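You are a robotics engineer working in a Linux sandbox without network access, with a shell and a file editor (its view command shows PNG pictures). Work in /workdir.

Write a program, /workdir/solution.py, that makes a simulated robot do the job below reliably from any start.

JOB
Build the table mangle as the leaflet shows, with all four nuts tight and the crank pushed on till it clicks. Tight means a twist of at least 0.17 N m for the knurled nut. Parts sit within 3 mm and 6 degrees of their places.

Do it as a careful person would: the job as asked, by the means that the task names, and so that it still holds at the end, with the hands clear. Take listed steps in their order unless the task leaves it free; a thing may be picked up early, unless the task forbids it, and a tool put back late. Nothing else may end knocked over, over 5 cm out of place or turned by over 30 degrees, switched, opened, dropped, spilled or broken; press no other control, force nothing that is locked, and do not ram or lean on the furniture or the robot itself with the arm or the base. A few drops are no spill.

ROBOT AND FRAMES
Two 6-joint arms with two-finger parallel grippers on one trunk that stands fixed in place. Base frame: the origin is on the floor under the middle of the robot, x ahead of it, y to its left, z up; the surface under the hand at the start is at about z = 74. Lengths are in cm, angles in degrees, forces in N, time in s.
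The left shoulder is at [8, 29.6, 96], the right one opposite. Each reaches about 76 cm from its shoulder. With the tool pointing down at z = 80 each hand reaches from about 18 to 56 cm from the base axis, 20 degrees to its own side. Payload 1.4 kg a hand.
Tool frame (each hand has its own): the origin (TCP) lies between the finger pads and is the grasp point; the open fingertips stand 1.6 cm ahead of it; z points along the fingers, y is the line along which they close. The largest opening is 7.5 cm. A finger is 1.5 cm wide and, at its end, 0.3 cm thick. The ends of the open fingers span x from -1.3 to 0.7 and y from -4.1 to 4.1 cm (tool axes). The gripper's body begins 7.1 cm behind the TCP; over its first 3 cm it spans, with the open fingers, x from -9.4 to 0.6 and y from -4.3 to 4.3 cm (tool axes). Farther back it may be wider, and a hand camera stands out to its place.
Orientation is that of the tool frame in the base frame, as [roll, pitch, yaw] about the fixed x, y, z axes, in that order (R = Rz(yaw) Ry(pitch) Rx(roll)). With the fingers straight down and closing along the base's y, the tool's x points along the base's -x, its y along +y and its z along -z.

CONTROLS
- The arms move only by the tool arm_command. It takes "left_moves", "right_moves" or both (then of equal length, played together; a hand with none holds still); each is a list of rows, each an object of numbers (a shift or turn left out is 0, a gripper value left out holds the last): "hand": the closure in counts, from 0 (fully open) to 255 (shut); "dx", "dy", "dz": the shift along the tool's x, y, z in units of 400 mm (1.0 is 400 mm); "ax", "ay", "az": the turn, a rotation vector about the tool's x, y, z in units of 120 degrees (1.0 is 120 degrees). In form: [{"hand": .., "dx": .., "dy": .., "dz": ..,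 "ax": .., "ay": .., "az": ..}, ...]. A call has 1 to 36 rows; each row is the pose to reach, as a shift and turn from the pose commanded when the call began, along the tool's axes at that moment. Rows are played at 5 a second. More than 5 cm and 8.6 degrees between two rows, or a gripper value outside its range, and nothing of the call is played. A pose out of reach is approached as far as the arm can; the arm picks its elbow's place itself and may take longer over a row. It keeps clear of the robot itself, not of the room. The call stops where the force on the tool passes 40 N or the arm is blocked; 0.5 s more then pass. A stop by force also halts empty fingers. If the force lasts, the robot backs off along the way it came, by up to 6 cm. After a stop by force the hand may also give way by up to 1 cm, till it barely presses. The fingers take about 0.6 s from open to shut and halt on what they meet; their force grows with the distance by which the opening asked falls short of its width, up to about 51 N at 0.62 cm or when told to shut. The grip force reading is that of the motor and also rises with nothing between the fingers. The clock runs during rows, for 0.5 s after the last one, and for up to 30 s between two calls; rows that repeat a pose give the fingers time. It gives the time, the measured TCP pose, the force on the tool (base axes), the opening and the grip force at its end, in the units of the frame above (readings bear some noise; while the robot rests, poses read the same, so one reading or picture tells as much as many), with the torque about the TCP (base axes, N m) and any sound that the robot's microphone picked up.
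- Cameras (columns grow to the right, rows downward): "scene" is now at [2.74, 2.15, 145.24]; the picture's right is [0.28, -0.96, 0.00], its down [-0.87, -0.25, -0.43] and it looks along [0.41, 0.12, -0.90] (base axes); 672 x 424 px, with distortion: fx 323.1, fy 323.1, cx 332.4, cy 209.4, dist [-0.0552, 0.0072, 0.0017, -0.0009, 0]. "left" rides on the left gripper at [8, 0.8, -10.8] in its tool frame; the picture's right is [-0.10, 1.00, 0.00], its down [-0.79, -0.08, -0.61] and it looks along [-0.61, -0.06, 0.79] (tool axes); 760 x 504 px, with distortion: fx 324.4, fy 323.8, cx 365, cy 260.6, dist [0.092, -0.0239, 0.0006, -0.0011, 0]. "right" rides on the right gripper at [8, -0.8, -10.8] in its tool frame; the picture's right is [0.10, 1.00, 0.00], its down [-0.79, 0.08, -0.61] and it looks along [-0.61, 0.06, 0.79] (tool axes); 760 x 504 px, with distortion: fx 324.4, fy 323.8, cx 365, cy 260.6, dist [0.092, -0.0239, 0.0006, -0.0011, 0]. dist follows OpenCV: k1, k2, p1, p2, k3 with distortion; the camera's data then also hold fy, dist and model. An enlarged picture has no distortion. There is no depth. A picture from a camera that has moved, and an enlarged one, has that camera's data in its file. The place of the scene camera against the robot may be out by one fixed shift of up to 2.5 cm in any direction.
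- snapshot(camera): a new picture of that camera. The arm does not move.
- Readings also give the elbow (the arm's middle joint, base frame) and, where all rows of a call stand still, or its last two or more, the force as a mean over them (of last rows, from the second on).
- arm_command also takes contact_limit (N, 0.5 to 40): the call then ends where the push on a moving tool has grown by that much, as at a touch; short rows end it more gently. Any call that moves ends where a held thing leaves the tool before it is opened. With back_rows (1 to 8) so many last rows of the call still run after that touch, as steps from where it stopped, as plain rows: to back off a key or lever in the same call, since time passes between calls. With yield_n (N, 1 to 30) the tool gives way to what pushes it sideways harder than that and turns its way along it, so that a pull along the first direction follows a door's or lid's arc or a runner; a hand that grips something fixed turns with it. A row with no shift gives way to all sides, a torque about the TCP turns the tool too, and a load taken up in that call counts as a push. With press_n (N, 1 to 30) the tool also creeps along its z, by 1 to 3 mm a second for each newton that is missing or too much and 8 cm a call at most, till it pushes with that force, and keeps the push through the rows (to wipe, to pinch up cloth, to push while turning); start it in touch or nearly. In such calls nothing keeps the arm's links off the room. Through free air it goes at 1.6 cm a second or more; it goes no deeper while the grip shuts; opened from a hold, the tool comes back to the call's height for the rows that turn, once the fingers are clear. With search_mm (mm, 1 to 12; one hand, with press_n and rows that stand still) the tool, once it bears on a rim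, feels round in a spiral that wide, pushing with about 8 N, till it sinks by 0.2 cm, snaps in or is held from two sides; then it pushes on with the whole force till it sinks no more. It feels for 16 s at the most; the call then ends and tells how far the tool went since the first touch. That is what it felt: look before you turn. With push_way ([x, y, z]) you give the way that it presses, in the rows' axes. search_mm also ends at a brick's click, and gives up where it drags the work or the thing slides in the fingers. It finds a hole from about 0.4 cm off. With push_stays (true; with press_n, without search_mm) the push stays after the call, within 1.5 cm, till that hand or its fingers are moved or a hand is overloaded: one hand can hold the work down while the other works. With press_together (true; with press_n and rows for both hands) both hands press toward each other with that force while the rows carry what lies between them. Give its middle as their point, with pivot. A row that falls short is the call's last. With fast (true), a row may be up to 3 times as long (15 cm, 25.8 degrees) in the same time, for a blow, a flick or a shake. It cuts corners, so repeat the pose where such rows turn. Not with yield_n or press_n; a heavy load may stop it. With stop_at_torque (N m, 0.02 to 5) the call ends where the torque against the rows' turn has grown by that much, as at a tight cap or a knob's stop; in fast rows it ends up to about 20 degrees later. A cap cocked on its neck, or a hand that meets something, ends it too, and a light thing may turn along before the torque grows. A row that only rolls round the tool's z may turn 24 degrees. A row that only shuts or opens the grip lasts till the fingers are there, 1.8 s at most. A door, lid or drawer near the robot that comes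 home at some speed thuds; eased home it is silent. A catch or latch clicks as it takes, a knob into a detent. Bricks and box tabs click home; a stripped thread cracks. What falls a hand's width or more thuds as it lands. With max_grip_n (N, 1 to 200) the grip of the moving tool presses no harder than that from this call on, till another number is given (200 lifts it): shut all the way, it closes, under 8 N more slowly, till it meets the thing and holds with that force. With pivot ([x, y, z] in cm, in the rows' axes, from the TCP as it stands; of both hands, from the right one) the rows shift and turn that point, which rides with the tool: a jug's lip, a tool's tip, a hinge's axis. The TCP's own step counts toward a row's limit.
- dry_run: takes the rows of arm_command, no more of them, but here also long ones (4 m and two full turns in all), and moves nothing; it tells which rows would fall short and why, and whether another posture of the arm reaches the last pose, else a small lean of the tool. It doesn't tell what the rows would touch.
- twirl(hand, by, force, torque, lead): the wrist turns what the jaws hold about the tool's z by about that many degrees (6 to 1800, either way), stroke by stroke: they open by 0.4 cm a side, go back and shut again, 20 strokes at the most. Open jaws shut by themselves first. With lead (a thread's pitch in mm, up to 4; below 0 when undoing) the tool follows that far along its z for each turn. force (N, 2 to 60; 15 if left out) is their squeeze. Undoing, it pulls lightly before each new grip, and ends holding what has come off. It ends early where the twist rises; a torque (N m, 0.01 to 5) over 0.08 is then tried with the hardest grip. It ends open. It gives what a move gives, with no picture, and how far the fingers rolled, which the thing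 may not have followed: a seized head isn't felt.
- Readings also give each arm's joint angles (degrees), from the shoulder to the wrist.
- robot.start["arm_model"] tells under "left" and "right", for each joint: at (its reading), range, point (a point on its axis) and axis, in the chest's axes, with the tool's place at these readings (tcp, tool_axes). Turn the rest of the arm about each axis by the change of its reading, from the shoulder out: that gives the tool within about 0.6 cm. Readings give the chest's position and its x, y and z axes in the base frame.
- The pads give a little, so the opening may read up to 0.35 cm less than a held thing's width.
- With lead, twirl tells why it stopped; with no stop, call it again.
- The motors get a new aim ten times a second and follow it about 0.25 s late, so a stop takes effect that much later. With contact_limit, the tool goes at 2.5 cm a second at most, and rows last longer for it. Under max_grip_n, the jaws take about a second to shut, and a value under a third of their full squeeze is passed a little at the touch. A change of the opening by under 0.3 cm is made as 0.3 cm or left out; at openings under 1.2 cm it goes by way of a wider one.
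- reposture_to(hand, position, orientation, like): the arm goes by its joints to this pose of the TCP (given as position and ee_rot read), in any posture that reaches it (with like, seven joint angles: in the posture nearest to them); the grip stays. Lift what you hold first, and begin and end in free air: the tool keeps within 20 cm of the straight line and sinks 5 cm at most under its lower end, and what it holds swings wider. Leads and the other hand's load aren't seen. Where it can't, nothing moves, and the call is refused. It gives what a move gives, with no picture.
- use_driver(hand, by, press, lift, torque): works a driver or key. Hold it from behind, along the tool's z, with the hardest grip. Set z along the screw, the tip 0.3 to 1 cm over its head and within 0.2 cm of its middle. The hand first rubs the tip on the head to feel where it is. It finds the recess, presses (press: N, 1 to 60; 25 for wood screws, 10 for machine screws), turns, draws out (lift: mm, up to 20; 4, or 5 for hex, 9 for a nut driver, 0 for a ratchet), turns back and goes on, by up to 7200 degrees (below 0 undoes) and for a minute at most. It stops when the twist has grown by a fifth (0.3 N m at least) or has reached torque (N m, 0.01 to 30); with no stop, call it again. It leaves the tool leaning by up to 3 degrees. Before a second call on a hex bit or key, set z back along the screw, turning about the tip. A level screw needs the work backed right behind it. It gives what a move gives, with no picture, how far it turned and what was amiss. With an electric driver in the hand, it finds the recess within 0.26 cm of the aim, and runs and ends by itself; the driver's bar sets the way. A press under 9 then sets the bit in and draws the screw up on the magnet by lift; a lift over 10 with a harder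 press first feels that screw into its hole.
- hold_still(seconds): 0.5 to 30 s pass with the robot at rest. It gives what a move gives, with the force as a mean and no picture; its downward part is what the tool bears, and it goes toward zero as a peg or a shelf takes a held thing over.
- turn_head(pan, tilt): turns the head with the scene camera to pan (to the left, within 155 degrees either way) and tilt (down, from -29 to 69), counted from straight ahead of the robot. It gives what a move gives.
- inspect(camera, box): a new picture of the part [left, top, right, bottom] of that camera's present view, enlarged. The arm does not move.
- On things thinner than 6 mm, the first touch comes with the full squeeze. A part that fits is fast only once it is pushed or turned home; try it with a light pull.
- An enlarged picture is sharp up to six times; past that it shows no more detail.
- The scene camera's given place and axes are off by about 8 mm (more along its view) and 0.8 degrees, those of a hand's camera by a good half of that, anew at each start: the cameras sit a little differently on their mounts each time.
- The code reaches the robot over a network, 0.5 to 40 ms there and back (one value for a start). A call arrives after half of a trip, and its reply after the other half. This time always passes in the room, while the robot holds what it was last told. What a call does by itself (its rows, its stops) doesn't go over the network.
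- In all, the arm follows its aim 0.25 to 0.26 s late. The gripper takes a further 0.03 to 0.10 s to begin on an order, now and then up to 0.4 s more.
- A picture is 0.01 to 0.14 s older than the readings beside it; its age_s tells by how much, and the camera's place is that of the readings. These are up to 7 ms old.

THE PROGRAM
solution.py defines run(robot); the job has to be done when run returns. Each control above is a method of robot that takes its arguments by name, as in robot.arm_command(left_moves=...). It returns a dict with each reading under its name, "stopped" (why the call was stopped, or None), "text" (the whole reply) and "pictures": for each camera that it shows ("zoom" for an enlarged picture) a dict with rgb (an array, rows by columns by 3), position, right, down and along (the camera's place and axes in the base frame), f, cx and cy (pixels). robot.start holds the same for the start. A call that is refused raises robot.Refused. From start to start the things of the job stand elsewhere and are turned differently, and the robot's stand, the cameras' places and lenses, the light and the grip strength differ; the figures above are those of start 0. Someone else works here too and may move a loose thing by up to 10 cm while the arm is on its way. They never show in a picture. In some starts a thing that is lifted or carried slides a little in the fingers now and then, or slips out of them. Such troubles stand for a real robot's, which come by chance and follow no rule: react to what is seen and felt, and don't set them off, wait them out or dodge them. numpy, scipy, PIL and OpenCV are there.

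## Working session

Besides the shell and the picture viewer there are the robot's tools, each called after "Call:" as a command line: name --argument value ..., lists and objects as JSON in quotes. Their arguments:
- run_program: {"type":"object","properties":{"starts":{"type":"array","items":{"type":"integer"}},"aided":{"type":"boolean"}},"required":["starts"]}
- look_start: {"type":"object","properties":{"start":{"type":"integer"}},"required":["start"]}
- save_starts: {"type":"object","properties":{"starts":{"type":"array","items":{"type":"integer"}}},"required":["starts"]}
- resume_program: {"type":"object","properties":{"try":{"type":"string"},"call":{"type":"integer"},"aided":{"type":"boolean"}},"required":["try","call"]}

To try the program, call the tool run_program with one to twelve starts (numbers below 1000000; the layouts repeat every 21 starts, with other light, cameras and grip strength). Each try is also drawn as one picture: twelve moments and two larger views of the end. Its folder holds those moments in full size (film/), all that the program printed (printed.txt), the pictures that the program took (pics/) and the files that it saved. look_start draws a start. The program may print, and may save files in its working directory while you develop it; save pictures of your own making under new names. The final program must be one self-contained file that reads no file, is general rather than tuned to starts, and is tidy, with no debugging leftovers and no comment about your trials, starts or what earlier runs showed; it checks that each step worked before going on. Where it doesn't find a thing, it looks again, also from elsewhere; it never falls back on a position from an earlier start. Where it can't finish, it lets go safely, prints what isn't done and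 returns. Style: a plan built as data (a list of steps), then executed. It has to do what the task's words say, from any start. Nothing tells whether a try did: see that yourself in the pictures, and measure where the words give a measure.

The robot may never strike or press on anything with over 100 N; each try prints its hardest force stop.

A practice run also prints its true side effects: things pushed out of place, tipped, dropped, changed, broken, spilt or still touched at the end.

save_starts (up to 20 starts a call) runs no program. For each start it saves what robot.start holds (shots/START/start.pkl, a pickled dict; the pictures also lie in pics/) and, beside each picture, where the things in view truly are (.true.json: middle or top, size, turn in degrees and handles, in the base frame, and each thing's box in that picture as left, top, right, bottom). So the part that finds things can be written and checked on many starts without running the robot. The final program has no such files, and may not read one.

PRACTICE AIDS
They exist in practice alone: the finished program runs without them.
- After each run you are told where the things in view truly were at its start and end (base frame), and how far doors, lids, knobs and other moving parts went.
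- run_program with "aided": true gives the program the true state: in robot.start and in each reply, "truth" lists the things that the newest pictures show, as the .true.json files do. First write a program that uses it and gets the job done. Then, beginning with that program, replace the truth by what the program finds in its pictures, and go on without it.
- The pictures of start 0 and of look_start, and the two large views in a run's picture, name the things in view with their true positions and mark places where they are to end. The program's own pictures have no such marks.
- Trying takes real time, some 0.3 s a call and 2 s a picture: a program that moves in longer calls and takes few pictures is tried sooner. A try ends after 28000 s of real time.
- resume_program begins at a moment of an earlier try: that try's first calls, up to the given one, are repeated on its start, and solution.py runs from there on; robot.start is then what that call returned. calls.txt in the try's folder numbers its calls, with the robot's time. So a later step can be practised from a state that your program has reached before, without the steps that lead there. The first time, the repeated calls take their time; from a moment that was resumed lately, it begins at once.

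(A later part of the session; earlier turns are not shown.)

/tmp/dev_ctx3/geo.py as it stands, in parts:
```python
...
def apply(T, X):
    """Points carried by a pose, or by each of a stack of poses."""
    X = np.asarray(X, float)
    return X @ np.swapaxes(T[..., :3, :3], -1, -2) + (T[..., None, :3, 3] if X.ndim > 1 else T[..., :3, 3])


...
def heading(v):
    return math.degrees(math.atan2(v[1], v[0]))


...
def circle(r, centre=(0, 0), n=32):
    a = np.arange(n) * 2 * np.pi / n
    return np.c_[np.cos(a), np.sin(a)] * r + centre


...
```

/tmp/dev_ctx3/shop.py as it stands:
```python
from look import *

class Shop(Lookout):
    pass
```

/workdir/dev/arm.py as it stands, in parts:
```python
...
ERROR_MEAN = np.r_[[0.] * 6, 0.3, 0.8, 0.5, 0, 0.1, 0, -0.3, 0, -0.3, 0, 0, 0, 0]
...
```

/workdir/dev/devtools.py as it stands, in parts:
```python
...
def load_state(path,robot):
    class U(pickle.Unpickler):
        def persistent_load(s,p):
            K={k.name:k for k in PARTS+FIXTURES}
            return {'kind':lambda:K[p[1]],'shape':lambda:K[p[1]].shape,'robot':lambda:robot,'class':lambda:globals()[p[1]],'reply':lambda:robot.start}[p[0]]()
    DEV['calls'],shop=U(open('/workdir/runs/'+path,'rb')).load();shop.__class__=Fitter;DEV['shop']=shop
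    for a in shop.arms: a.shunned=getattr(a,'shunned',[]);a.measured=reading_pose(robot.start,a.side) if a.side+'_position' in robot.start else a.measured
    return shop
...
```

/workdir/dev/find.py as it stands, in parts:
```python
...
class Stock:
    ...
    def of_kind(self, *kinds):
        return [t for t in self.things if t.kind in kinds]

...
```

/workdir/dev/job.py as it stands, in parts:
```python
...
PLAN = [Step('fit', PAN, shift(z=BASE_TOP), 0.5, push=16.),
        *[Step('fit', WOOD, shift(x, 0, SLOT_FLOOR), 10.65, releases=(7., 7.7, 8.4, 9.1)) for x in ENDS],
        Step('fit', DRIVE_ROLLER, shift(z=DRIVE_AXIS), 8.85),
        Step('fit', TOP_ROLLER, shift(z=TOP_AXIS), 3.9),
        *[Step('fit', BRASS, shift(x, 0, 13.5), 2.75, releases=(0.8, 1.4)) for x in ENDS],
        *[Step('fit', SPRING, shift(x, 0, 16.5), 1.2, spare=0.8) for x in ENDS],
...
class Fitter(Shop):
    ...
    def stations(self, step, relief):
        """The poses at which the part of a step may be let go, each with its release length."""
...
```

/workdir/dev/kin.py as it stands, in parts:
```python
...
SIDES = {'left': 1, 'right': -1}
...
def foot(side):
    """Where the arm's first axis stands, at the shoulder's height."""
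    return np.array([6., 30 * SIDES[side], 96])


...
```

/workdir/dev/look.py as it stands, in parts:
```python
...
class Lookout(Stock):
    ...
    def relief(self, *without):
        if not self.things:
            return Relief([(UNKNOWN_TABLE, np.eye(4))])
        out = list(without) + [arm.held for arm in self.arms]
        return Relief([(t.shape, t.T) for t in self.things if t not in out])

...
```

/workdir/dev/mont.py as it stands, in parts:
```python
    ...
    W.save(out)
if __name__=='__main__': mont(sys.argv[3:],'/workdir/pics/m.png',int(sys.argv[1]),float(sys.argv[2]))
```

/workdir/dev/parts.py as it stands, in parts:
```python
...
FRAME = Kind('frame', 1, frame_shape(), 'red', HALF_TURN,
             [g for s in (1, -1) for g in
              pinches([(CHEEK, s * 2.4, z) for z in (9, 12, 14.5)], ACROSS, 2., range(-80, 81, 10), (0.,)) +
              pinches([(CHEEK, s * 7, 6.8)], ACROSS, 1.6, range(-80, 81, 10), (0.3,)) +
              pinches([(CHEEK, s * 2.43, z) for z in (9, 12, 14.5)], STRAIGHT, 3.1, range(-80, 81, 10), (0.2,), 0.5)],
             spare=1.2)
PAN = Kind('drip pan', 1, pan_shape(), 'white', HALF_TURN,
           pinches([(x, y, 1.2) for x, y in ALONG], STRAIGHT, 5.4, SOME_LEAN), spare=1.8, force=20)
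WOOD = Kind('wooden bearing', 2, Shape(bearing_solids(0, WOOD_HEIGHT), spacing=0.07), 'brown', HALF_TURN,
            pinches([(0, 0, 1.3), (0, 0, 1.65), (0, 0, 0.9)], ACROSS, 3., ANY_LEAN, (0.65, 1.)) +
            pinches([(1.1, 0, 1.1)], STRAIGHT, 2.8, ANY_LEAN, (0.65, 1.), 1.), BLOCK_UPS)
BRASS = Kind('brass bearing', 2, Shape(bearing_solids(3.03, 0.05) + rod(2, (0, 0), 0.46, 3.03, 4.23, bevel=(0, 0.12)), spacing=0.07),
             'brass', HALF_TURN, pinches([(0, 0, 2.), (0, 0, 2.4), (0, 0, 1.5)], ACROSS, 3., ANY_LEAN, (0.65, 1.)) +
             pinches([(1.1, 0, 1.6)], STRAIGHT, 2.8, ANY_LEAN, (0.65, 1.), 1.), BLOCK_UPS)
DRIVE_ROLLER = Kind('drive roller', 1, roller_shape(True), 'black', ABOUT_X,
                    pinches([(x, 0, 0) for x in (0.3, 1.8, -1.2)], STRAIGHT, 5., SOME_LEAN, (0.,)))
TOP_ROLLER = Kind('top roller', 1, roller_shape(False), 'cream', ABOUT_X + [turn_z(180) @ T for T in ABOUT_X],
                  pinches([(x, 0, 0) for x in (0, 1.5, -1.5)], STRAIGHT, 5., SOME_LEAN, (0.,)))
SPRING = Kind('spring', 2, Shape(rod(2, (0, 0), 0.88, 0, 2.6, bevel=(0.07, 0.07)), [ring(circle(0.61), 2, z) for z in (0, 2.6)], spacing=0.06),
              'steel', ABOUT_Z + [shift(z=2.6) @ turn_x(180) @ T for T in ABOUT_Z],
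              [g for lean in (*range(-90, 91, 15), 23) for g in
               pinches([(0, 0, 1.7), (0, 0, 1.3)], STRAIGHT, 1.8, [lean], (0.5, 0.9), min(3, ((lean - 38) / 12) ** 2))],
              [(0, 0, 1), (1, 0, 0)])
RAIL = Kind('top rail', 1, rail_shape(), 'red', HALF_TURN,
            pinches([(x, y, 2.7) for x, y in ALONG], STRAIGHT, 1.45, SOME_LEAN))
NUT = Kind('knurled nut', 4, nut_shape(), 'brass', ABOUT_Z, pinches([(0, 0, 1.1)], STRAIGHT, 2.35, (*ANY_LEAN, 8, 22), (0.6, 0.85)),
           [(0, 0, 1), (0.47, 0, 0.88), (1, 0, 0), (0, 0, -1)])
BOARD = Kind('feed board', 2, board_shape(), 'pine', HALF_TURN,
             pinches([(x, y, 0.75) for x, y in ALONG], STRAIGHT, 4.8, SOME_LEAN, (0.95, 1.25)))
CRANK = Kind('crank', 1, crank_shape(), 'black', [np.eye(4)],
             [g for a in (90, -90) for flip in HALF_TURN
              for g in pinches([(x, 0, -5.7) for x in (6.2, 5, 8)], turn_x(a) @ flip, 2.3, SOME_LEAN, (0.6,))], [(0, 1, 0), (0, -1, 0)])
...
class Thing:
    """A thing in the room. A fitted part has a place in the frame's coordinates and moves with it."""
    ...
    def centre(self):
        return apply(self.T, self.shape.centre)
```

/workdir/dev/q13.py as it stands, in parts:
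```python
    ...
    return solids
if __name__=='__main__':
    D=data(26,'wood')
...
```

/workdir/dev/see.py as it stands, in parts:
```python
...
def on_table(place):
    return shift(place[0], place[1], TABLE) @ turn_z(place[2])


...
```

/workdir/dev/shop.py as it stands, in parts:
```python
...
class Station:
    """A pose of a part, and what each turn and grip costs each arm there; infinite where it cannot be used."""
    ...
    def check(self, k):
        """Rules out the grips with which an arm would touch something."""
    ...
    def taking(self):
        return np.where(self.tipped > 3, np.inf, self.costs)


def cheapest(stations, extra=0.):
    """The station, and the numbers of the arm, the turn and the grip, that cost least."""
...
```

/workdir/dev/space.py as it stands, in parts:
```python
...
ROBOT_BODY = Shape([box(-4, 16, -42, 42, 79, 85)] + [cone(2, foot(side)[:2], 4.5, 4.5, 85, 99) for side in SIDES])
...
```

View /workdir/start0/pics/000_scene.png

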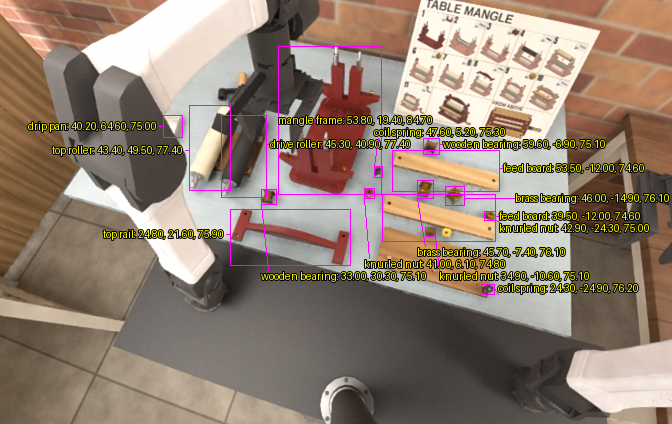

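Call:
run_program --starts '[37,38,39,40,29]' --aided true

```text
start 37: the program ran to its end; ended at 195 s after 87 calls; force stops 0; side effects: none; picture: runs/033_start37/film.png
truly, at the start (base frame, cm): mangle frame middle [47.6, 20.5, 84.7], turned 108.0 degrees; drive roller middle [43.7, 43.1, 77.4], turned 86.0 degrees; top roller middle [42.9, 51.9, 77.4], turned -94.0 degrees; wooden bearing middle [21.3, 0.5, 75.1], turned 176.0 degrees; brass bearing middle [62.0, -16.0, 76.1], turned -141.0 degrees; coil spring middle [27.0, -22.5, 76.2], turned 107.0 degrees; feed board middle [39.5, -12.0, 74.6], turned -90.0 degrees; wooden bearing middle [46.2, -4.3, 75.1], turned 119.0 degrees; brass bearing middle [57.8, -2.8, 76.1], turned 7.0 degrees; coil spring middle [36.2, -3.4, 75.3], turned 138.0 degrees; feed board middle [54.7, -20.4, 74.6], turned -92.0 degrees; top rail middle [25.8, 20.0, 75.9], turned -92.0 degrees; knurled nut middle [29.6, -32.6, 74.8], turned 75.0 degrees; knurled nut middle [47.0, -11.8, 74.8], turned 174.0 degrees; knurled nut middle [25.1, -13.2, 75.7], turned 108.0 degrees; knurled nut middle [45.6, -17.4, 74.8], turned 166.0 degrees
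truly, at the end (base frame, cm): mangle frame middle [47.6, 20.5, 84.7], turned 108.0 degrees; drip pan middle [31.6, 68.5, 75.0], turned 71.0 degrees; drive roller middle [43.7, 43.1, 77.4], turned 86.0 degrees; top roller middle [42.9, 51.9, 77.4], turned -94.0 degrees; wooden bearing middle [21.3, 0.5, 75.1], turned 176.0 degrees; brass bearing middle [62.0, -16.0, 76.1], turned -141.0 degrees; coil spring middle [27.0, -22.5, 76.2], turned 107.0 degrees; feed board middle [39.5, -12.0, 74.6], turned -90.0 degrees; wooden bearing middle [46.2, -4.3, 75.1], turned 119.0 degrees; brass bearing middle [57.8, -2.8, 76.1], turned 7.0 degrees; coil spring middle [36.2, -3.4, 75.3], turned 138.0 degrees; feed board middle [54.7, -20.4, 74.6], turned -92.0 degrees; top rail middle [25.8, 20.0, 75.9], turned -92.0 degrees; knurled nut middle [29.6, -32.6, 74.8], turned 75.0 degrees; knurled nut middle [47.0, -11.8, 74.8], turned 174.0 degrees; knurled nut middle [25.1, -13.2, 75.7], turned 108.0 degrees

start 38: the program ran to its end; ended at 226 s after 100 calls; force stops 0; side effects: none; picture: runs/033_start38/film.png
truly, at the start (base frame, cm): mangle frame middle [38.7, 53.9, 84.7], turned -54.0 degrees; drip pan middle [-8.6, 75.0, 75.0], turned -16.0 degrees; drive roller middle [18.1, 64.5, 77.4], turned 134.0 degrees; top roller middle [11.0, 69.8, 77.4], turned -46.0 degrees; wooden bearing middle [39.7, 11.8, 75.1], turned -156.0 degrees; brass bearing middle [51.4, 35.5, 76.1], turned 160.0 degrees; coil spring middle [57.7, 2.7, 75.3], turned 97.0 degrees; feed board middle [54.1, 23.0, 74.6], turned -45.0 degrees; wooden bearing middle [64.3, 3.5, 75.1], turned 49.0 degrees; brass bearing middle [43.4, 17.0, 77.0], turned -64.0 degrees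; coil spring middle [66.6, 9.0, 75.3], turned 122.0 degrees; feed board middle [64.2, 32.9, 74.6], turned -48.0 degrees; top rail middle [25.0, 41.5, 75.9], turned -50.0 degrees; knurled nut middle [73.2, 13.8, 74.8], turned 43.0 degrees; knurled nut middle [50.3, 0.6, 74.8], turned 117.0 degrees; knurled nut middle [62.3, 25.8, 74.8], turned -102.0 degrees
truly, at the end (base frame, cm): mangle frame middle [38.7, 53.9, 84.7], turned -54.0 degrees; drip pan middle [-8.6, 75.0, 75.0], turned -16.0 degrees; drive roller middle [18.1, 64.5, 77.4], turned 134.0 degrees; top roller middle [11.0, 69.8, 77.4], turned -46.0 degrees; wooden bearing middle [39.7, 11.8, 75.1], turned -156.0 degrees; brass bearing middle [51.4, 35.5, 76.1], turned 160.0 degrees; coil spring middle [57.7, 2.7, 75.3], turned 97.0 degrees; feed board middle [54.1, 23.0, 74.6], turned -45.0 degrees; wooden bearing middle [64.3, 3.5, 75.1], turned 49.0 degrees; brass bearing middle [43.4, 17.0, 77.0], turned -64.0 degrees; coil spring middle [66.6, 9.0, 75.3], turned 122.0 degrees; feed board middle [64.2, 32.9, 74.6], turned -48.0 degrees; top rail middle [25.0, 41.5, 75.9], turned -50.0 degrees; knurled nut middle [73.2, 13.8, 74.8], turned 43.0 degrees; knurled nut middle [50.3, 0.6, 74.8], turned 117.0 degrees; knurled nut middle [62.3, 25.8, 74.8], turned -102.0 degrees

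start 39: the program ran to its end; ended at 228 s after 92 calls; force stops 0; side effects: none; picture: runs/033_start39/film.png
truly, at the start (base frame, cm): mangle frame middle [52.9, 10.4, 84.7], turned 87.0 degrees; drive roller middle [56.4, 31.9, 77.4], turned 84.0 degrees; top roller middle [55.8, 40.7, 77.4], turned -96.0 degrees; wooden bearing middle [49.1, -22.5, 75.1], turned -19.0 degrees; brass bearing middle [53.2, -9.5, 76.1], turned -134.0 degrees; coil spring middle [50.5, -15.9, 75.3], turned -167.0 degrees; feed board middle [43.4, -21.5, 74.6], turned -89.0 degrees; wooden bearing middle [64.6, -31.9, 75.1], turned 141.0 degrees; brass bearing middle [65.9, -12.2, 76.1], turned -49.0 degrees; coil spring middle [30.5, -27.2, 76.2], turned -127.0 degrees; feed board middle [55.2, -34.2, 74.6], turned -90.0 degrees; top rail middle [35.4, 11.8, 75.9], turned -97.0 degrees; knurled nut middle [36.9, -29.0, 75.7], turned 46.0 degrees; knurled nut middle [62.1, -18.1, 74.8], turned -19.0 degrees; knurled nut middle [66.5, -25.2, 74.8], turned -113.0 degrees; knurled nut middle [31.9, -35.5, 75.1], turned -2.0 degrees
truly, at the end (base frame, cm): mangle frame middle [52.9, 10.4, 84.7], turned 87.0 degrees; drip pan middle [39.0, 59.9, 75.0], turned -168.0 degrees; drive roller middle [56.4, 31.9, 77.4], turned 84.0 degrees; top roller middle [55.8, 40.7, 77.4], turned -96.0 degrees; wooden bearing middle [49.1, -22.5, 75.1], turned -19.0 degrees; brass bearing middle [53.2, -9.5, 76.1], turned -134.0 degrees; coil spring middle [50.5, -15.9, 75.3], turned -167.0 degrees; feed board middle [43.4, -21.5, 74.6], turned -89.0 degrees; wooden bearing middle [64.6, -31.9, 75.1], turned 141.0 degrees; brass bearing middle [65.9, -12.2, 76.1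], turned -49.0 degrees; coil spring middle [30.5, -27.2, 76.2], turned -127.0 degrees; feed board middle [55.2, -34.2, 74.6], turned -90.0 degrees; top rail middle [35.4, 11.8, 75.9], turned -97.0 degrees; knurled nut middle [36.9, -29.0, 75.7], turned 46.0 degrees; knurled nut middle [62.1, -18.1, 74.8], turned -19.0 degrees; knurled nut middle [66.5, -25.2, 74.8], turned -113.0 degrees

start 40: the program ran to its end; ended at 206 s after 92 calls; force stops 0; side effects: none; picture: runs/033_start40/film.png
truly, at the start (base frame, cm): mangle frame middle [66.1, 32.0, 84.7], turned 1.0 degrees; drip pan middle [34.6, 77.8, 75.0], turned 124.0 degrees; drive roller middle [44.0, 47.9, 77.4], turned 88.0 degrees; top roller middle [42.8, 56.6, 77.4], turned -92.0 degrees; wooden bearing middle [57.6, 10.1, 75.1], turned 94.0 degrees; brass bearing middle [33.1, -4.9, 77.0], turned -58.0 degrees; coil spring middle [35.1, 2.2, 76.2], turned 20.0 degrees; feed board middle [44.5, -6.7, 74.6], turned -91.0 degrees; wooden bearing middle [34.0, -25.0, 75.1], turned -176.0 degrees; brass bearing middle [51.1, -8.1, 76.1], turned 105.0 degrees; coil spring middle [49.4, -23.3, 75.3], turned 171.0 degrees; feed board middle [59.8, -8.0, 74.6], turned -86.0 degrees; top rail middle [31.0, 22.3, 75.9], turned -89.0 degrees; knurled nut middle [68.3, 16.3, 74.8], turned 95.0 degrees; knurled nut middle [41.1, 20.4, 74.8], turned 56.0 degrees; knurled nut middle [42.3, -28.2, 74.8], turned 131.0 degrees
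truly, at the end (base frame, cm): mangle frame middle [66.1, 32.0, 84.7], turned 1.0 degrees; drip pan middle [34.6, 77.8, 75.0], turned 124.0 degrees; drive roller middle [44.0, 47.9, 77.4], turned 88.0 degrees; top roller middle [42.8, 56.6, 77.4], turned -92.0 degrees; wooden bearing middle [57.6, 10.1, 75.1], turned 94.0 degrees; brass bearing middle [33.1, -4.9, 77.0], turned -58.0 degrees; coil spring middle [35.1, 2.2, 76.2], turned 20.0 degrees; feed board middle [44.5, -6.7, 74.6], turned -91.0 degrees; wooden bearing middle [34.0, -25.0, 75.1], turned -176.0 degrees; brass bearing middle [51.1, -8.1, 76.1], turned 105.0 degrees; coil spring middle [49.4, -23.3, 75.3], turned 171.0 degrees; feed board middle [59.8, -8.0, 74.6], turned -86.0 degrees; top rail middle [31.0, 22.3, 75.9], turned -89.0 degrees; knurled nut middle [68.3, 16.3, 74.8], turned 95.0 degrees; knurled nut middle [41.1, 20.4, 74.8], turned 56.0 degrees; knurled nut middle [42.3, -28.2, 74.8], turned 131.0 degrees

start 29: the program ran to its end; ended at 205 s after 92 calls; force stops 0; side effects: none; picture: runs/033_start29/film.png
truly, at the start (base frame, cm): mangle frame middle [45.2, 33.2, 84.7], turned -92.0 degrees; drip pan middle [35.6, 79.3, 75.0], turned -72.0 degrees; drive roller middle [42.4, 53.1, 77.4], turned 90.0 degrees; top roller middle [41.0, 61.9, 77.4], turned -90.0 degrees; wooden bearing middle [63.8, 18.1, 75.1], turned -170.0 degrees; brass bearing middle [41.4, -23.9, 76.1], turned 152.0 degrees; coil spring middle [45.2, 5.8, 75.3], turned 93.0 degrees; feed board middle [40.3, -2.7, 74.6], turned -90.0 degrees; wooden bearing middle [27.1, -18.4, 75.1], turned -32.0 degrees; brass bearing middle [59.1, -0.9, 76.1], turned -85.0 degrees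; coil spring middle [21.7, 28.4, 75.3], turned -90.0 degrees; feed board middle [50.8, -2.1, 74.6], turned -95.0 degrees; top rail middle [29.1, 29.9, 75.9], turned -87.0 degrees; knurled nut middle [55.0, -6.9, 74.8], turned 68.0 degrees; knurled nut middle [41.8, 14.8, 74.8], turned -166.0 degrees; knurled nut middle [22.5, 13.1, 74.8], turned 1.0 degrees
truly, at the end (base frame, cm): mangle frame middle [45.2, 33.2, 84.7], turned -92.0 degrees; drip pan middle [35.6, 79.3, 75.0], turned -72.0 degrees; drive roller middle [42.4, 53.1, 77.4], turned 90.0 degrees; top roller middle [41.0, 61.9, 77.4], turned -90.0 degrees; wooden bearing middle [63.8, 18.1, 75.1], turned -170.0 degrees; brass bearing middle [41.4, -23.9, 76.1], turned 152.0 degrees; coil spring middle [45.2, 5.8, 75.3], turned 93.0 degrees; feed board middle [40.3, -2.7, 74.6], turned -90.0 degrees; wooden bearing middle [27.1, -18.4, 75.1], turned -32.0 degrees; brass bearing middle [59.1, -0.9, 76.1], turned -85.0 degrees; coil spring middle [21.7, 28.4, 75.3], turned -90.0 degrees; feed board middle [50.8, -2.1, 74.6], turned -95.0 degrees; top rail middle [29.1, 29.9, 75.9], turned -87.0 degrees; knurled nut middle [55.0, -6.9, 74.8], turned 68.0 degrees; knurled nut middle [41.8, 14.8, 74.8], turned -166.0 degrees; knurled nut middle [22.5, 13.1, 74.8], turned 1.0 degrees
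```

```bash
cd /workdir; grep -h -e 'map errors' -e TROUBLE -e Trace -e STATE runs/032*/log.txt runs/033*/log.txt | cut -c1-200
```

```text
c103 map errors mangle fr 0.5 drip pan 0.6 knurled n 0.6 [0.40 0.48 0.00] missing
c104 STATE map t=211 real=307
c93 map errors [0.21 0.12 0.01] missing
c94 STATE map t=203 real=292
c92 map errors [-0.11 -0.33 0.01] missing
c93 STATE map t=204 real=288
c90 map errors [0.45 -0.36 0.00] missing
c91 STATE map t=201 real=297
c89 map errors [1.31 0.05 0.00] missing
c90 STATE map t=205 real=298
c91 map errors drip pan 0.5 knurled n 0.7 knurled n 0.6 [0.96 -0.11 0.01] missing
c92 STATE map t=205 real=321
c86 map errors mangle fr 0.6 drive rol 0.7 top rolle 0.7 [0.55 0.86 0.01] missing
c87 STATE map t=195 real=294
c1 TROUBLE no free way for the right arm
c99 map errors drip pan 0.7 drive rol 15.1 top rolle 0.7 [0.67 0.20 0.00] missing
c100 STATE map t=226 real=325
c91 map errors drive rol 0.5 top rolle 0.6 coil spri 0.5 knurled n 0.9 [-0.90 0.77 -0.00] missing
c92 STATE map t=228 real=337
c91 map errors mangle fr 0.7 drip pan 3.0 drive rol 0.5 top rolle 0.7 [0.64 0.26 0.00] missing
c92 STATE map t=206 real=303
```

```bash
cd /workdir/dev; cat > maps.py <<'E'
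from devtools import *
import glob
class R: start={}
def all_maps():
    out={}
    for f in sorted(glob.glob('/workdir/runs/03[123]_start*/state_map.pkl')):
        out[int(f.split('start')[1].split('/')[0])%21]=f.replace('/workdir/runs/','')
    return dict(sorted(out.items()))
COL={'red':(60,60,190),'black':(30,30,30),'steel':(120,120,120),'cream':(170,220,230),'white':(255,255,255),'pine':(110,190,230),'oak':(90,150,200),'brown':(40,80,140),'brass':(0,200,230)}
def draw(shop,s=4,extra=(),text=''):
    W,H=int(170*s),int(112*s);img=np.full((H,W,3),225,np.uint8)
    P=lambda X:np.round(np.c_[(112-X[:,1])*s,(95-X[:,0])*s]).astype(np.int32)
    cv2.fillConvexPoly(img,P(shop.outline),(205,195,180))
    for so in ROBOT_BODY.solids: cv2.fillConvexPoly(img,cv2.convexHull(P(so.corners)),(150,150,150))
    for t in sorted(shop.things,key=lambda t:t.centre[2]):
        for so in sorted(t.shape.solids,key=lambda so:so.corners[:,2].max()):
            h=cv2.convexHull(P(apply(t.T,so.corners)));cv2.fillConvexPoly(img,h,COL[t.kind.paint])
            if t.kind is FRAME: cv2.polylines(img,[h],True,(0,0,90),1)
    for sh,T,c in extra:
        for so in sh.solids[:1]: cv2.polylines(img,[cv2.convexHull(P(apply(T,so.corners)))],True,c,1)
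    for side in SIDES:
        for r in (40,55,68): cv2.circle(img,tuple(map(int,P(foot(side)[None])[0])),int(r*s),(0,150,0),1)
    cv2.putText(img,text,(5,20),0,.7,(0,0,0),2)
    return img
def sheet(imgs,cols,f):
    while len(imgs)%cols: imgs.append(imgs[0]*0)
    cv2.imwrite('/workdir/pics/'+f,np.vstack([np.hstack(imgs[i:i+cols]) for i in range(0,len(imgs),cols)]))
if __name__=='__main__':
    imgs=[]
    for n,f in all_maps().items():
        shop=load_state(f,R);imgs.append(draw(shop,3,text=str(n)))
        c=shop.of_kind(CRANK)[0];print(n,'crank',c.centre[:2],'%.0f'%heading(c.T[:,0]),'%.0f'%c.T[2,1],'r=%.0f'%np.linalg.norm((c.centre-foot('left'))[:2]))
    sheet(imgs[:12],3,'maps1.png');sheet(imgs[12:],3,'maps2.png')
E
python3 maps.py
```

```text
0 crank [63.29 55.48] 21 -1 r=63
1 crank [73.81 54.49] -20 -1 r=72
2 crank [66.77 66.87] 6 -1 r=71
3 crank [62.63 73.42] 11 -1 r=71
4 crank [65.23 61.43] -24 -1 r=67
5 crank [70.18 59.79] -2 -1 r=71
6 crank [57.56 66.86] -17 -1 r=63
7 crank [51.95 55.49] 13 -1 r=53
8 crank [62.08 74.35] 25 -1 r=71
9 crank [52.47 57.74] 17 -1 r=54
10 crank [58.67 52.98] -17 -1 r=57
11 crank [59.25 59.6 ] 14 -1 r=61
12 crank [53.84 63.44] -2 -1 r=58
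13 crank [59.64 61.2 ] 8 -1 r=62
14 crank [59.75 57.98] 33 -1 r=61
15 crank [55.09 73.83] -27 -1 r=66
16 crank [51.27 60.72] 0 -1 r=55
17 crank [23.52 72.77] 171 -1 r=46
18 crank [70.07 49.98] 1 -1 r=67
19 crank [55.35 67.61] -40 -1 r=62
```

View /workdir/pics/maps1.png

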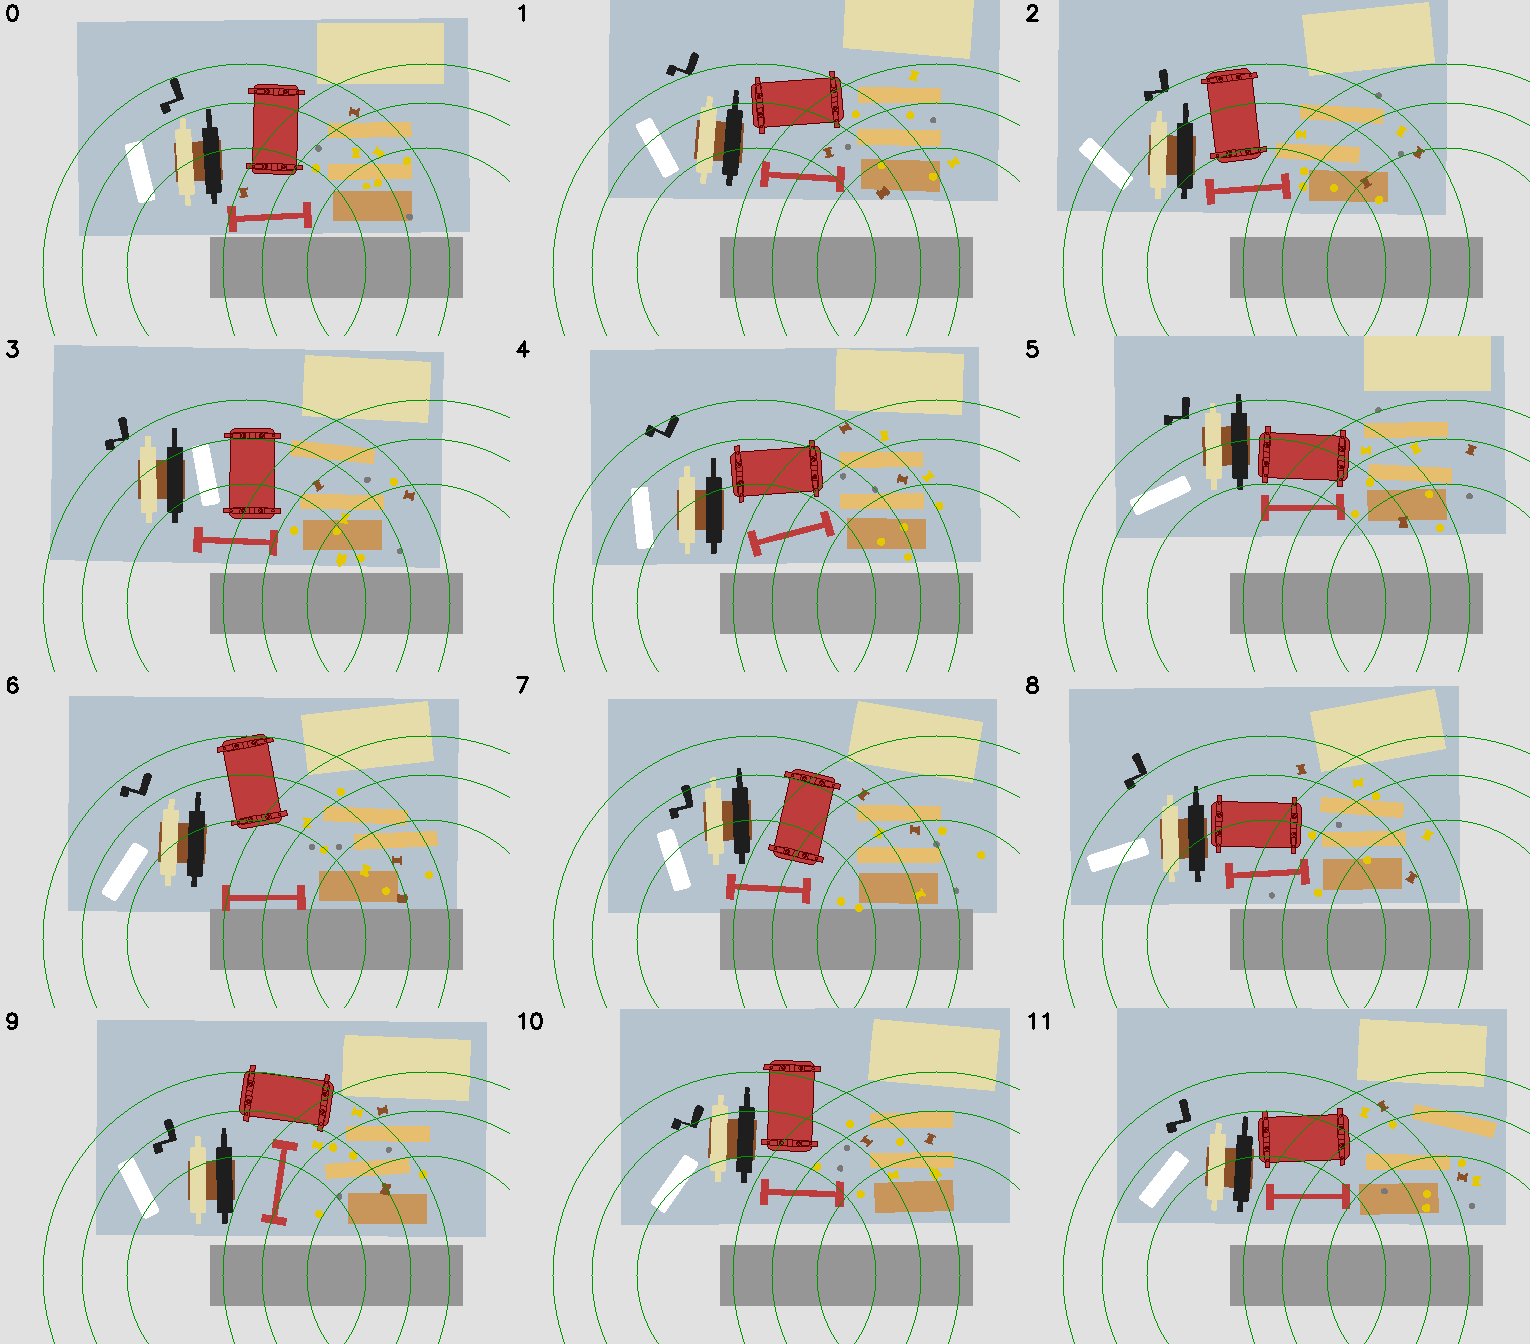

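View /workdir/pics/maps2.png

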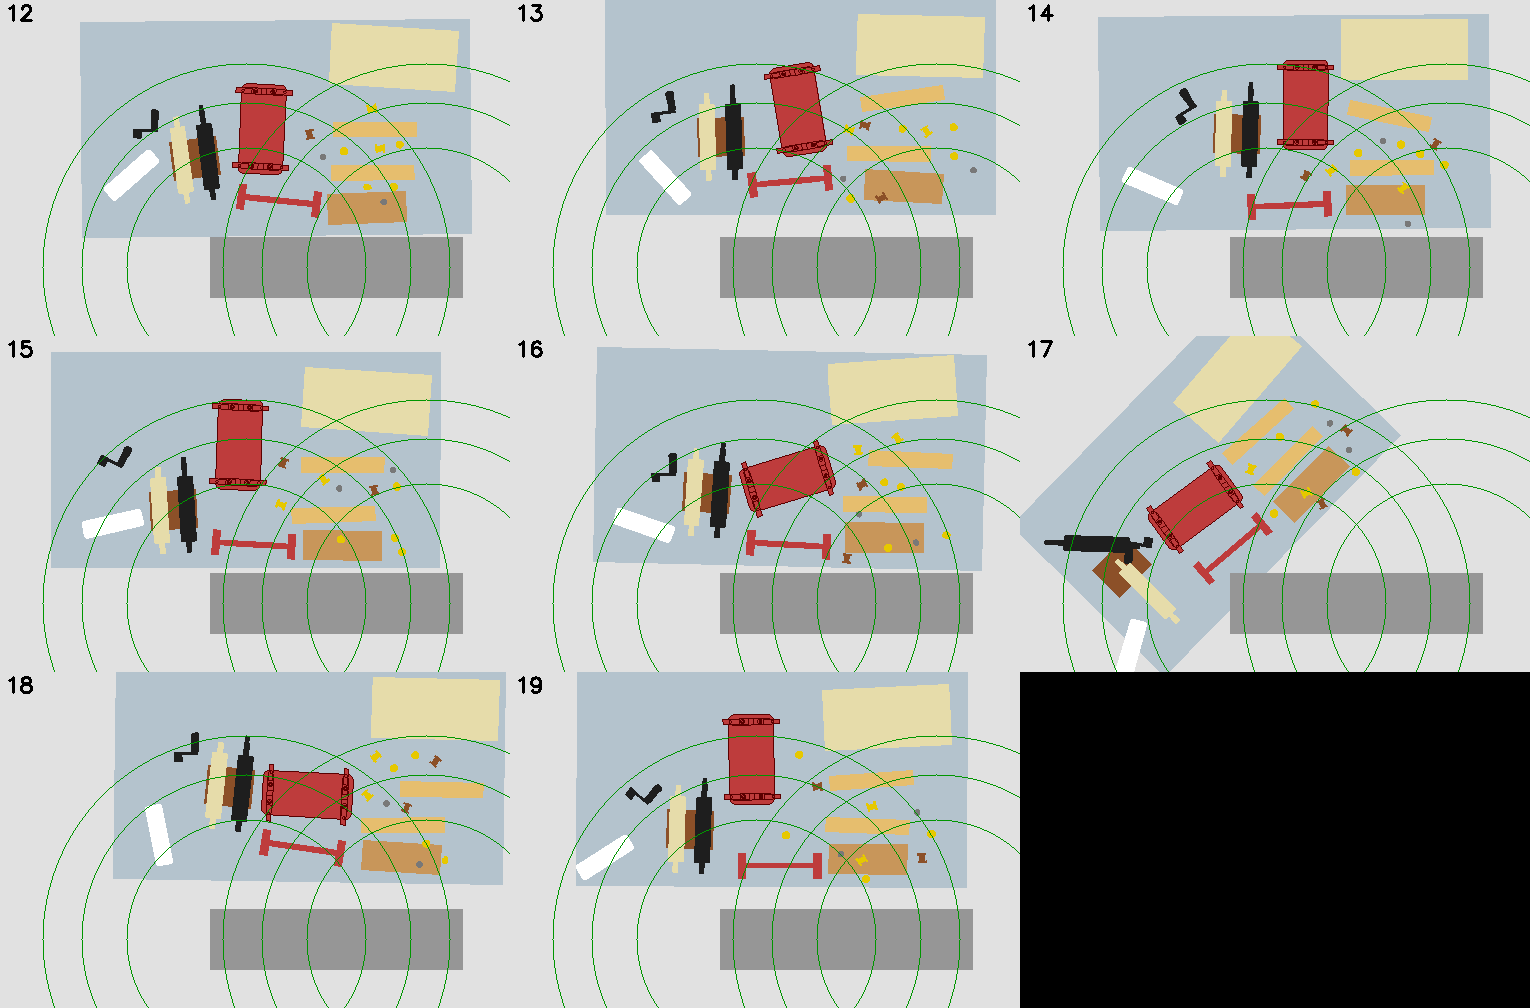

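```bash
cd /workdir/dev; cat > d5.py <<'E'
from maps import *
order=[PAN,WOOD,DRIVE_ROLLER,TOP_ROLLER,BRASS,SPRING,RAIL,NUT,BOARD,CRANK]
for n,f in all_maps().items():
    shop=load_state(f,R);out=[]
    for i,k in enumerate(order):
        for t in shop.of_kind(k):
            rel=shop.relief(t,shop.frame,*shop.of_kind(*order[:i]))
            st=Station(k,t.T,shop.arms,rel);kin=np.isfinite(st.taking()).any()
            st.check(0);st.check(1);c=st.taking().min()
            r=[np.linalg.norm((t.centre-foot(s))[:2]) for s in SIDES]
            if c>5: out.append('%s r%.0f/%.0f %s%s'%(k.name.split()[0 if k in(WOOD,BRASS,DRIVE_ROLLER,TOP_ROLLER) else -1],*r,'%.1f'%c if np.isfinite(c) else 'BLOCKED' if kin else 'FAR',' tilt' if abs(t.T[2,2])<.98 and k is not CRANK else ''))
    print(n,'; '.join(out))
E
time python3 d5.py
```

```text
0 
1 board r75/59 FAR; crank r72/108 FAR
2 crank r71/114 FAR
3 crank r71/118 FAR
4 crank r67/109 FAR
5 spring r75/68 FAR; board r74/59 FAR; crank r71/110 FAR
6 rail r15/56 BLOCKED; crank r63/110 6.0
7 nut r36/28 BLOCKED
8 crank r71/118 FAR
9 
10 brass r69/34 BLOCKED tilt
11 
12 
13 board r74/57 FAR
14 
15 crank r66/115 FAR
16 
17 nut r68/80 FAR; crank r46/104 BLOCKED
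18 nut r68/32 BLOCKED; crank r67/102 FAR
19 board r65/57 FAR; crank r62/109 FAR
real	1m11.924s
user	0m58.858s
sys	0m5.612s
```

```bash
cd /workdir/dev; cat > d6.py <<'E'
from maps import *
shop=load_state(all_maps()[8],R);L=shop.left;shop.arms=[L]
for a in shop.arms: a.errors=ERROR_MEAN
F=shop.frame;res={}
idx=[0,1,3,4,5,7,9,11,13,18,19]
for r in (26,30,34,38,42,46):
  for psi in (90,105,120,135,150,180,75,60,45,30,0):
    F.T=on_table([6+r,30,psi]);row=[]
    for i in idx:
        s=PLAN[i];shop.things=[F]
        for p in PLAN[:i]:
            if p.action=='fit' and not(s.action=='tighten' and p is PLAN[i-1]):
                t=Thing(p.kind,F.T@p.place);t.place=p.place;shop.things.append(t)
        try: st,k,tu,g=cheapest(list(shop.stations(s,shop.relief())));row.append(st.costs[k,tu,g])
        except NoGrip: row.append(np.inf)
    print(r,'%4d'%psi,' '.join('%4.1f'%c for c in row),flush=True)
E
echo "r psi pan wood+ drive top brass+ spring+ rail nut++ nut+- board+ board-"; time python3 d6.py
```

```text
r psi pan wood+ drive top brass+ spring+ rail nut++ nut+- board+ board-
26   90  0.3  1.4  0.0  0.0  0.3  1.5  0.8  0.2  0.3  1.0  1.8
26  105  0.3  1.4  0.0  0.0  0.3  1.5  0.5  0.2  0.2  1.8  1.8
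26  120  0.3  1.4  0.8  0.0  0.3  1.5  0.2  0.2  0.2  1.8  1.8
26  135  1.3  1.4  6.0  0.0  0.3  1.5  0.1  0.3  0.2  1.8  1.8
26  150  2.3  1.4  inf  0.0  0.3  1.5  0.0  0.6  0.2  1.8  1.8
26  180  2.3  1.4  inf  0.0  0.3  1.5  0.0  0.6  0.6  1.8  1.8
26   75  0.3  1.4  0.0  0.0  0.3  1.5  0.5  0.2  0.3  1.8  1.8
26   60  0.3  1.4  0.0  0.0  0.3  1.5  0.2  0.2  0.6  1.8  1.8
26   45  1.3  1.4  0.3  0.0  0.3  1.5  0.1  0.5  0.6  1.8  1.8
26   30  2.3  1.4  0.3  0.0  0.3  1.5  0.0  0.6  0.6  1.8  1.8
26    0  2.3  1.4  0.2  0.0  0.3  1.5  0.0  0.6  0.6  1.8  1.8
30   90  0.3  1.4  0.0  0.0  0.3  1.5  0.9  0.3  0.6  1.0  1.8
30  105  0.3  1.4  0.0  0.0  0.3  1.5  0.3  0.2  0.3  1.8  1.8
30  120  0.3  1.4  1.3  0.0  0.3  1.5  0.2  0.2  0.2  1.8  1.8
30  135  1.3  1.4  inf  0.0  0.3  1.5  0.2  0.2  0.2  1.8  1.8
30  150  2.3  1.4  inf  0.0  0.3  1.5  0.2  0.2  0.2  1.8  1.8
30  180  2.3  1.4  inf  0.0  0.3  1.5  0.1  0.3  0.2  1.8  1.8
30   75  0.3  1.4  0.0  0.0  0.3  1.5  0.3  0.3  0.6  1.8  1.8
30   60  0.3  1.4  0.0  0.0  0.5  1.6  0.2  0.6  0.8  1.8  1.8
30   45  1.3  1.5  0.3  0.0  1.0  1.6  0.2  0.6  0.9  1.8  1.8
30   30  2.3  1.4  0.3  0.0  0.3  1.5  0.2  0.9  0.9  1.8  1.8
30    0  2.3  1.6  0.2  0.0  1.1  1.6  0.1  0.9  0.9  1.8  1.8
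34   90  0.3  1.4  0.0  0.0  0.3  1.6  1.4  0.3  0.6  1.0  1.8
34  105  0.3  1.4  0.0  0.0  0.3  1.5  0.5  0.2  0.6  1.8  1.8
34  120  0.3  1.4  1.6  0.0  0.3  1.5  0.3  0.2  0.2  1.8  1.8
34  135  1.3  1.4  inf  0.0  0.3  1.5  0.2  0.2  0.2  1.8  1.8
34  150  2.3  1.4  inf  0.0  0.3  1.5  0.2  0.2  0.2  1.8  1.8
34  180  2.3  1.4  inf  0.0  0.3  1.5  0.2  0.2  0.2  1.8  1.8
34   75  0.3  1.8  0.0  0.0  1.0  1.6  0.5  0.6  0.9  1.8  1.8
34   60  0.3  2.0  0.0  0.0  1.0  1.6  0.3  0.7  0.9  1.8  1.8
34   45  1.3  2.0  0.3  0.0  1.0  1.6  0.2  0.9  0.9  1.8  1.8
34   30  2.3  2.0  0.3  0.0  0.7  1.6  0.2  0.9  1.3  1.8  1.8
34    0  2.3  3.8  0.2  0.0  inf  2.4  0.2  1.3  1.3  1.8  1.8
38   90  0.3  2.0  0.0  0.0  1.0  1.6  2.2  0.4  0.9  1.0  1.8
38  105  0.3  1.4  0.0  0.0  0.6  1.6  1.0  0.3  0.7  1.8  1.8
38  120  0.3  1.4  1.8  0.0  0.3  1.5  0.4  0.2  0.6  1.8  1.8
38  135  1.3  1.4  inf  0.0  0.3  1.5  0.4  0.2  0.2  1.8  1.8
38  150  2.3  1.4  inf  0.0  0.3  1.5  0.4  0.2  0.2  1.8  1.8
38  180  2.3  1.4  inf  0.0  0.3  1.5  0.2  0.2  0.2  1.8  1.8
38   75  0.3  2.0  0.0  0.0  1.0  1.6  1.0  0.9  1.1  1.8  1.8
38   60  0.3  2.0  0.0  0.0  1.0  1.6  0.4  0.9  1.3  1.8  1.8
38   45  1.3  2.7  0.3  0.0  2.1  1.6  0.4  1.3  1.4  1.8  1.8
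38   30  2.3  2.5  0.3  0.0  1.3  1.6  0.4  1.3  1.9  1.8  1.8
38    0  2.3  inf  0.2  0.0  inf  2.4  0.2  1.9  1.9  1.8  1.8
42   90  0.3  2.0  0.0  0.0  1.0  1.6  inf  0.7  1.3  1.0  1.8
42  105  0.3  2.0  0.0  0.0  1.0  1.6  1.8  0.6  0.9  1.8  1.8
42  120  0.3  1.4  2.0  0.0  0.8  1.6  0.6  0.4  0.9  1.8  1.8
42  135  1.3  1.4  inf  0.0  0.3  1.5  0.6  0.2  0.6  1.8  1.8
42  150  2.3  1.4  inf  0.0  0.3  1.5  0.4  0.2  0.3  1.8  1.8
42  180  2.3  1.4  inf  0.0  0.3  1.5  0.4  0.2  0.2  1.8  1.8
42   75  0.3  2.0  0.0  0.0  1.0  1.6  1.8  0.9  1.6  1.8  1.8
42   60  0.3  3.1  0.0  0.0  2.1  1.6  0.6  1.3  1.9  1.8  1.8
42   45  1.3  3.1  0.3  0.0  2.4  2.0  0.6  1.9  2.8  1.8  1.8
42   30  2.3  3.4  0.3  0.0  2.5  2.5  0.4  2.0  3.8  1.8  1.8
42    0  2.3  inf  0.2  0.0  inf  2.5  0.4  4.3  inf  1.8  1.8
46   90  0.3  2.0  1.0  1.0  1.0  1.6  inf  0.7  1.9  1.0  inf
46  105  0.3  2.0  0.3  0.0  1.0  1.6  3.2  0.9  1.3  1.8  inf
46  120  0.3  2.0  2.1  0.2  1.0  1.6  0.9  0.6  0.9  1.8  3.0
46  135  1.3  1.4  inf  0.2  0.9  1.6  1.0  0.6  0.9  1.8  2.4
46  150  2.3  1.4  inf  0.2  0.3  1.5  0.6  0.3  0.6  1.8  2.3
46  180  2.3  1.4  inf  0.2  0.3  1.5  0.6  0.2  0.4  1.8  1.8
46   75  0.3  3.1  0.6  0.0  2.1  1.6  3.2  1.3  3.0  1.8  inf
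46   60  0.3  3.2  0.5  0.2  2.5  2.0  0.9  1.9  4.2  1.8  3.0
46   45  1.3  4.4  0.5  0.2  4.5  3.7  1.0  4.0  inf  1.8  2.4
46   30  2.3  5.7  0.5  0.2  inf  3.9  0.6  5.7  inf  1.8  2.3
46    0  2.3  inf  0.2  0.2  inf  3.7  0.6  inf  inf  1.8  1.8
real	2m16.680s
user	1m54.252s
sys	0m6.671s
```

```bash
cd /workdir/dev; grep -l "FRAME\|frame" e[123].py; cat e2.py e3.py | cut -c1-220; grep -l -i "drag" ../runs/*/log.txt ../runs/*/printed.txt 2>/dev/null
```

```text
e1.py
e3.py
from devtools import *
@guarded
def run(robot):
    shop=Shop(robot);L,R=shop.arms
    blind=Relief([(ROBOT_BODY,np.eye(4)),(Shape([box(16,100,-70,110,74,96.5)]),np.eye(4))])
    for arm in shop.arms:
        s=SIDES[arm.side];arm.travel(tool(115*s,8,0,foot(arm.side)+apply(turn_z(115*s),(21,0,5))),blind)
    pan=robot.start['head pan, tilt'][0] if 'head pan, tilt' in robot.start else None
    trace(list(robot.start.keys()))
    along=robot.start['pictures']['scene']['along']
    robot.turn_head(pan=float(heading(along)),tilt=58.)
    r=robot.snapshot(camera='scene');truth=list(r.get('truth',[]));out=[r['pictures']['scene']]
    for y in (0,136,273):
        for x in (0,216,432):
            r=robot.inspect(camera='scene',box=[x,y,x+240,y+151]);out.append(r['pictures']['zoom']);truth+=r.get('truth',[])
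    truth=list({(t['name'],tuple(t['centre'])):t for t in truth}.values())
    for p in out: p.pop('rgb')
    pickle.dump((truth,L.reply['left_position'],L.q,R.q),open('truth.pkl','wb'))
from devtools import *
@guarded
def run(robot):
    shop=Shop(robot);L,R=shop.arms
    shop.things=[from_truth(t) for t in robot.start['truth'] if t['name'] in NAMES]
    shop.frame=shop.of_kind(FRAME)[0];shop.frame_places=[level(shop.frame.T)]
    shop.things.append(Thing(Kind('x',1,Shape([box(64,80,-45,5,74,100)]),[np.eye(4)]),np.eye(4)))
    out=[]
    for arm in shop.arms:
        arm.find_mount()
    shop.park(L);shop.calibrate(R,4,45);shop.park(R);shop.calibrate(L,6,40)
    def shots(arm,name,c,r,n,near,far):
        P=np.array(c)+np.array([[r,0,0],[-r,0,0],[0,r,0],[0,-r,0],[0,0,1.]])
        T,q=shop.viewpoints(arm,P,near,far,20000);chosen=[0]
        C=(T@arm.mount)[:,:3,3]
        while len(chosen)<n: chosen.append(int(np.argmax(np.linalg.norm(C[:,None]-C[chosen],axis=2).min(1))))
        for k in chosen:
            try: arm.travel(T[k],shop.relief())
            except Trouble as e: trace(e);continue
            v=arm.look(P,.6);v.cover=[];out.append((name,v.rgb,v.T,v.f,v.c))
    shots(L,'crank',(48,55.5,75.2),5.5,5,14,20);shots(L,'cradle',(46,40,75),9,3,18,26);shop.park(L)
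    shots(R,'spring',(22.8,-36.1,75.3),1.2,3,14,17);shots(R,'nut',(34.7,-44.5,74.8),1.4,3,14,17);shots(R,'peg',(22,-17,74.9),13,2,24,30)
    pickle.dump(out,open('views.pkl','wb'))
```

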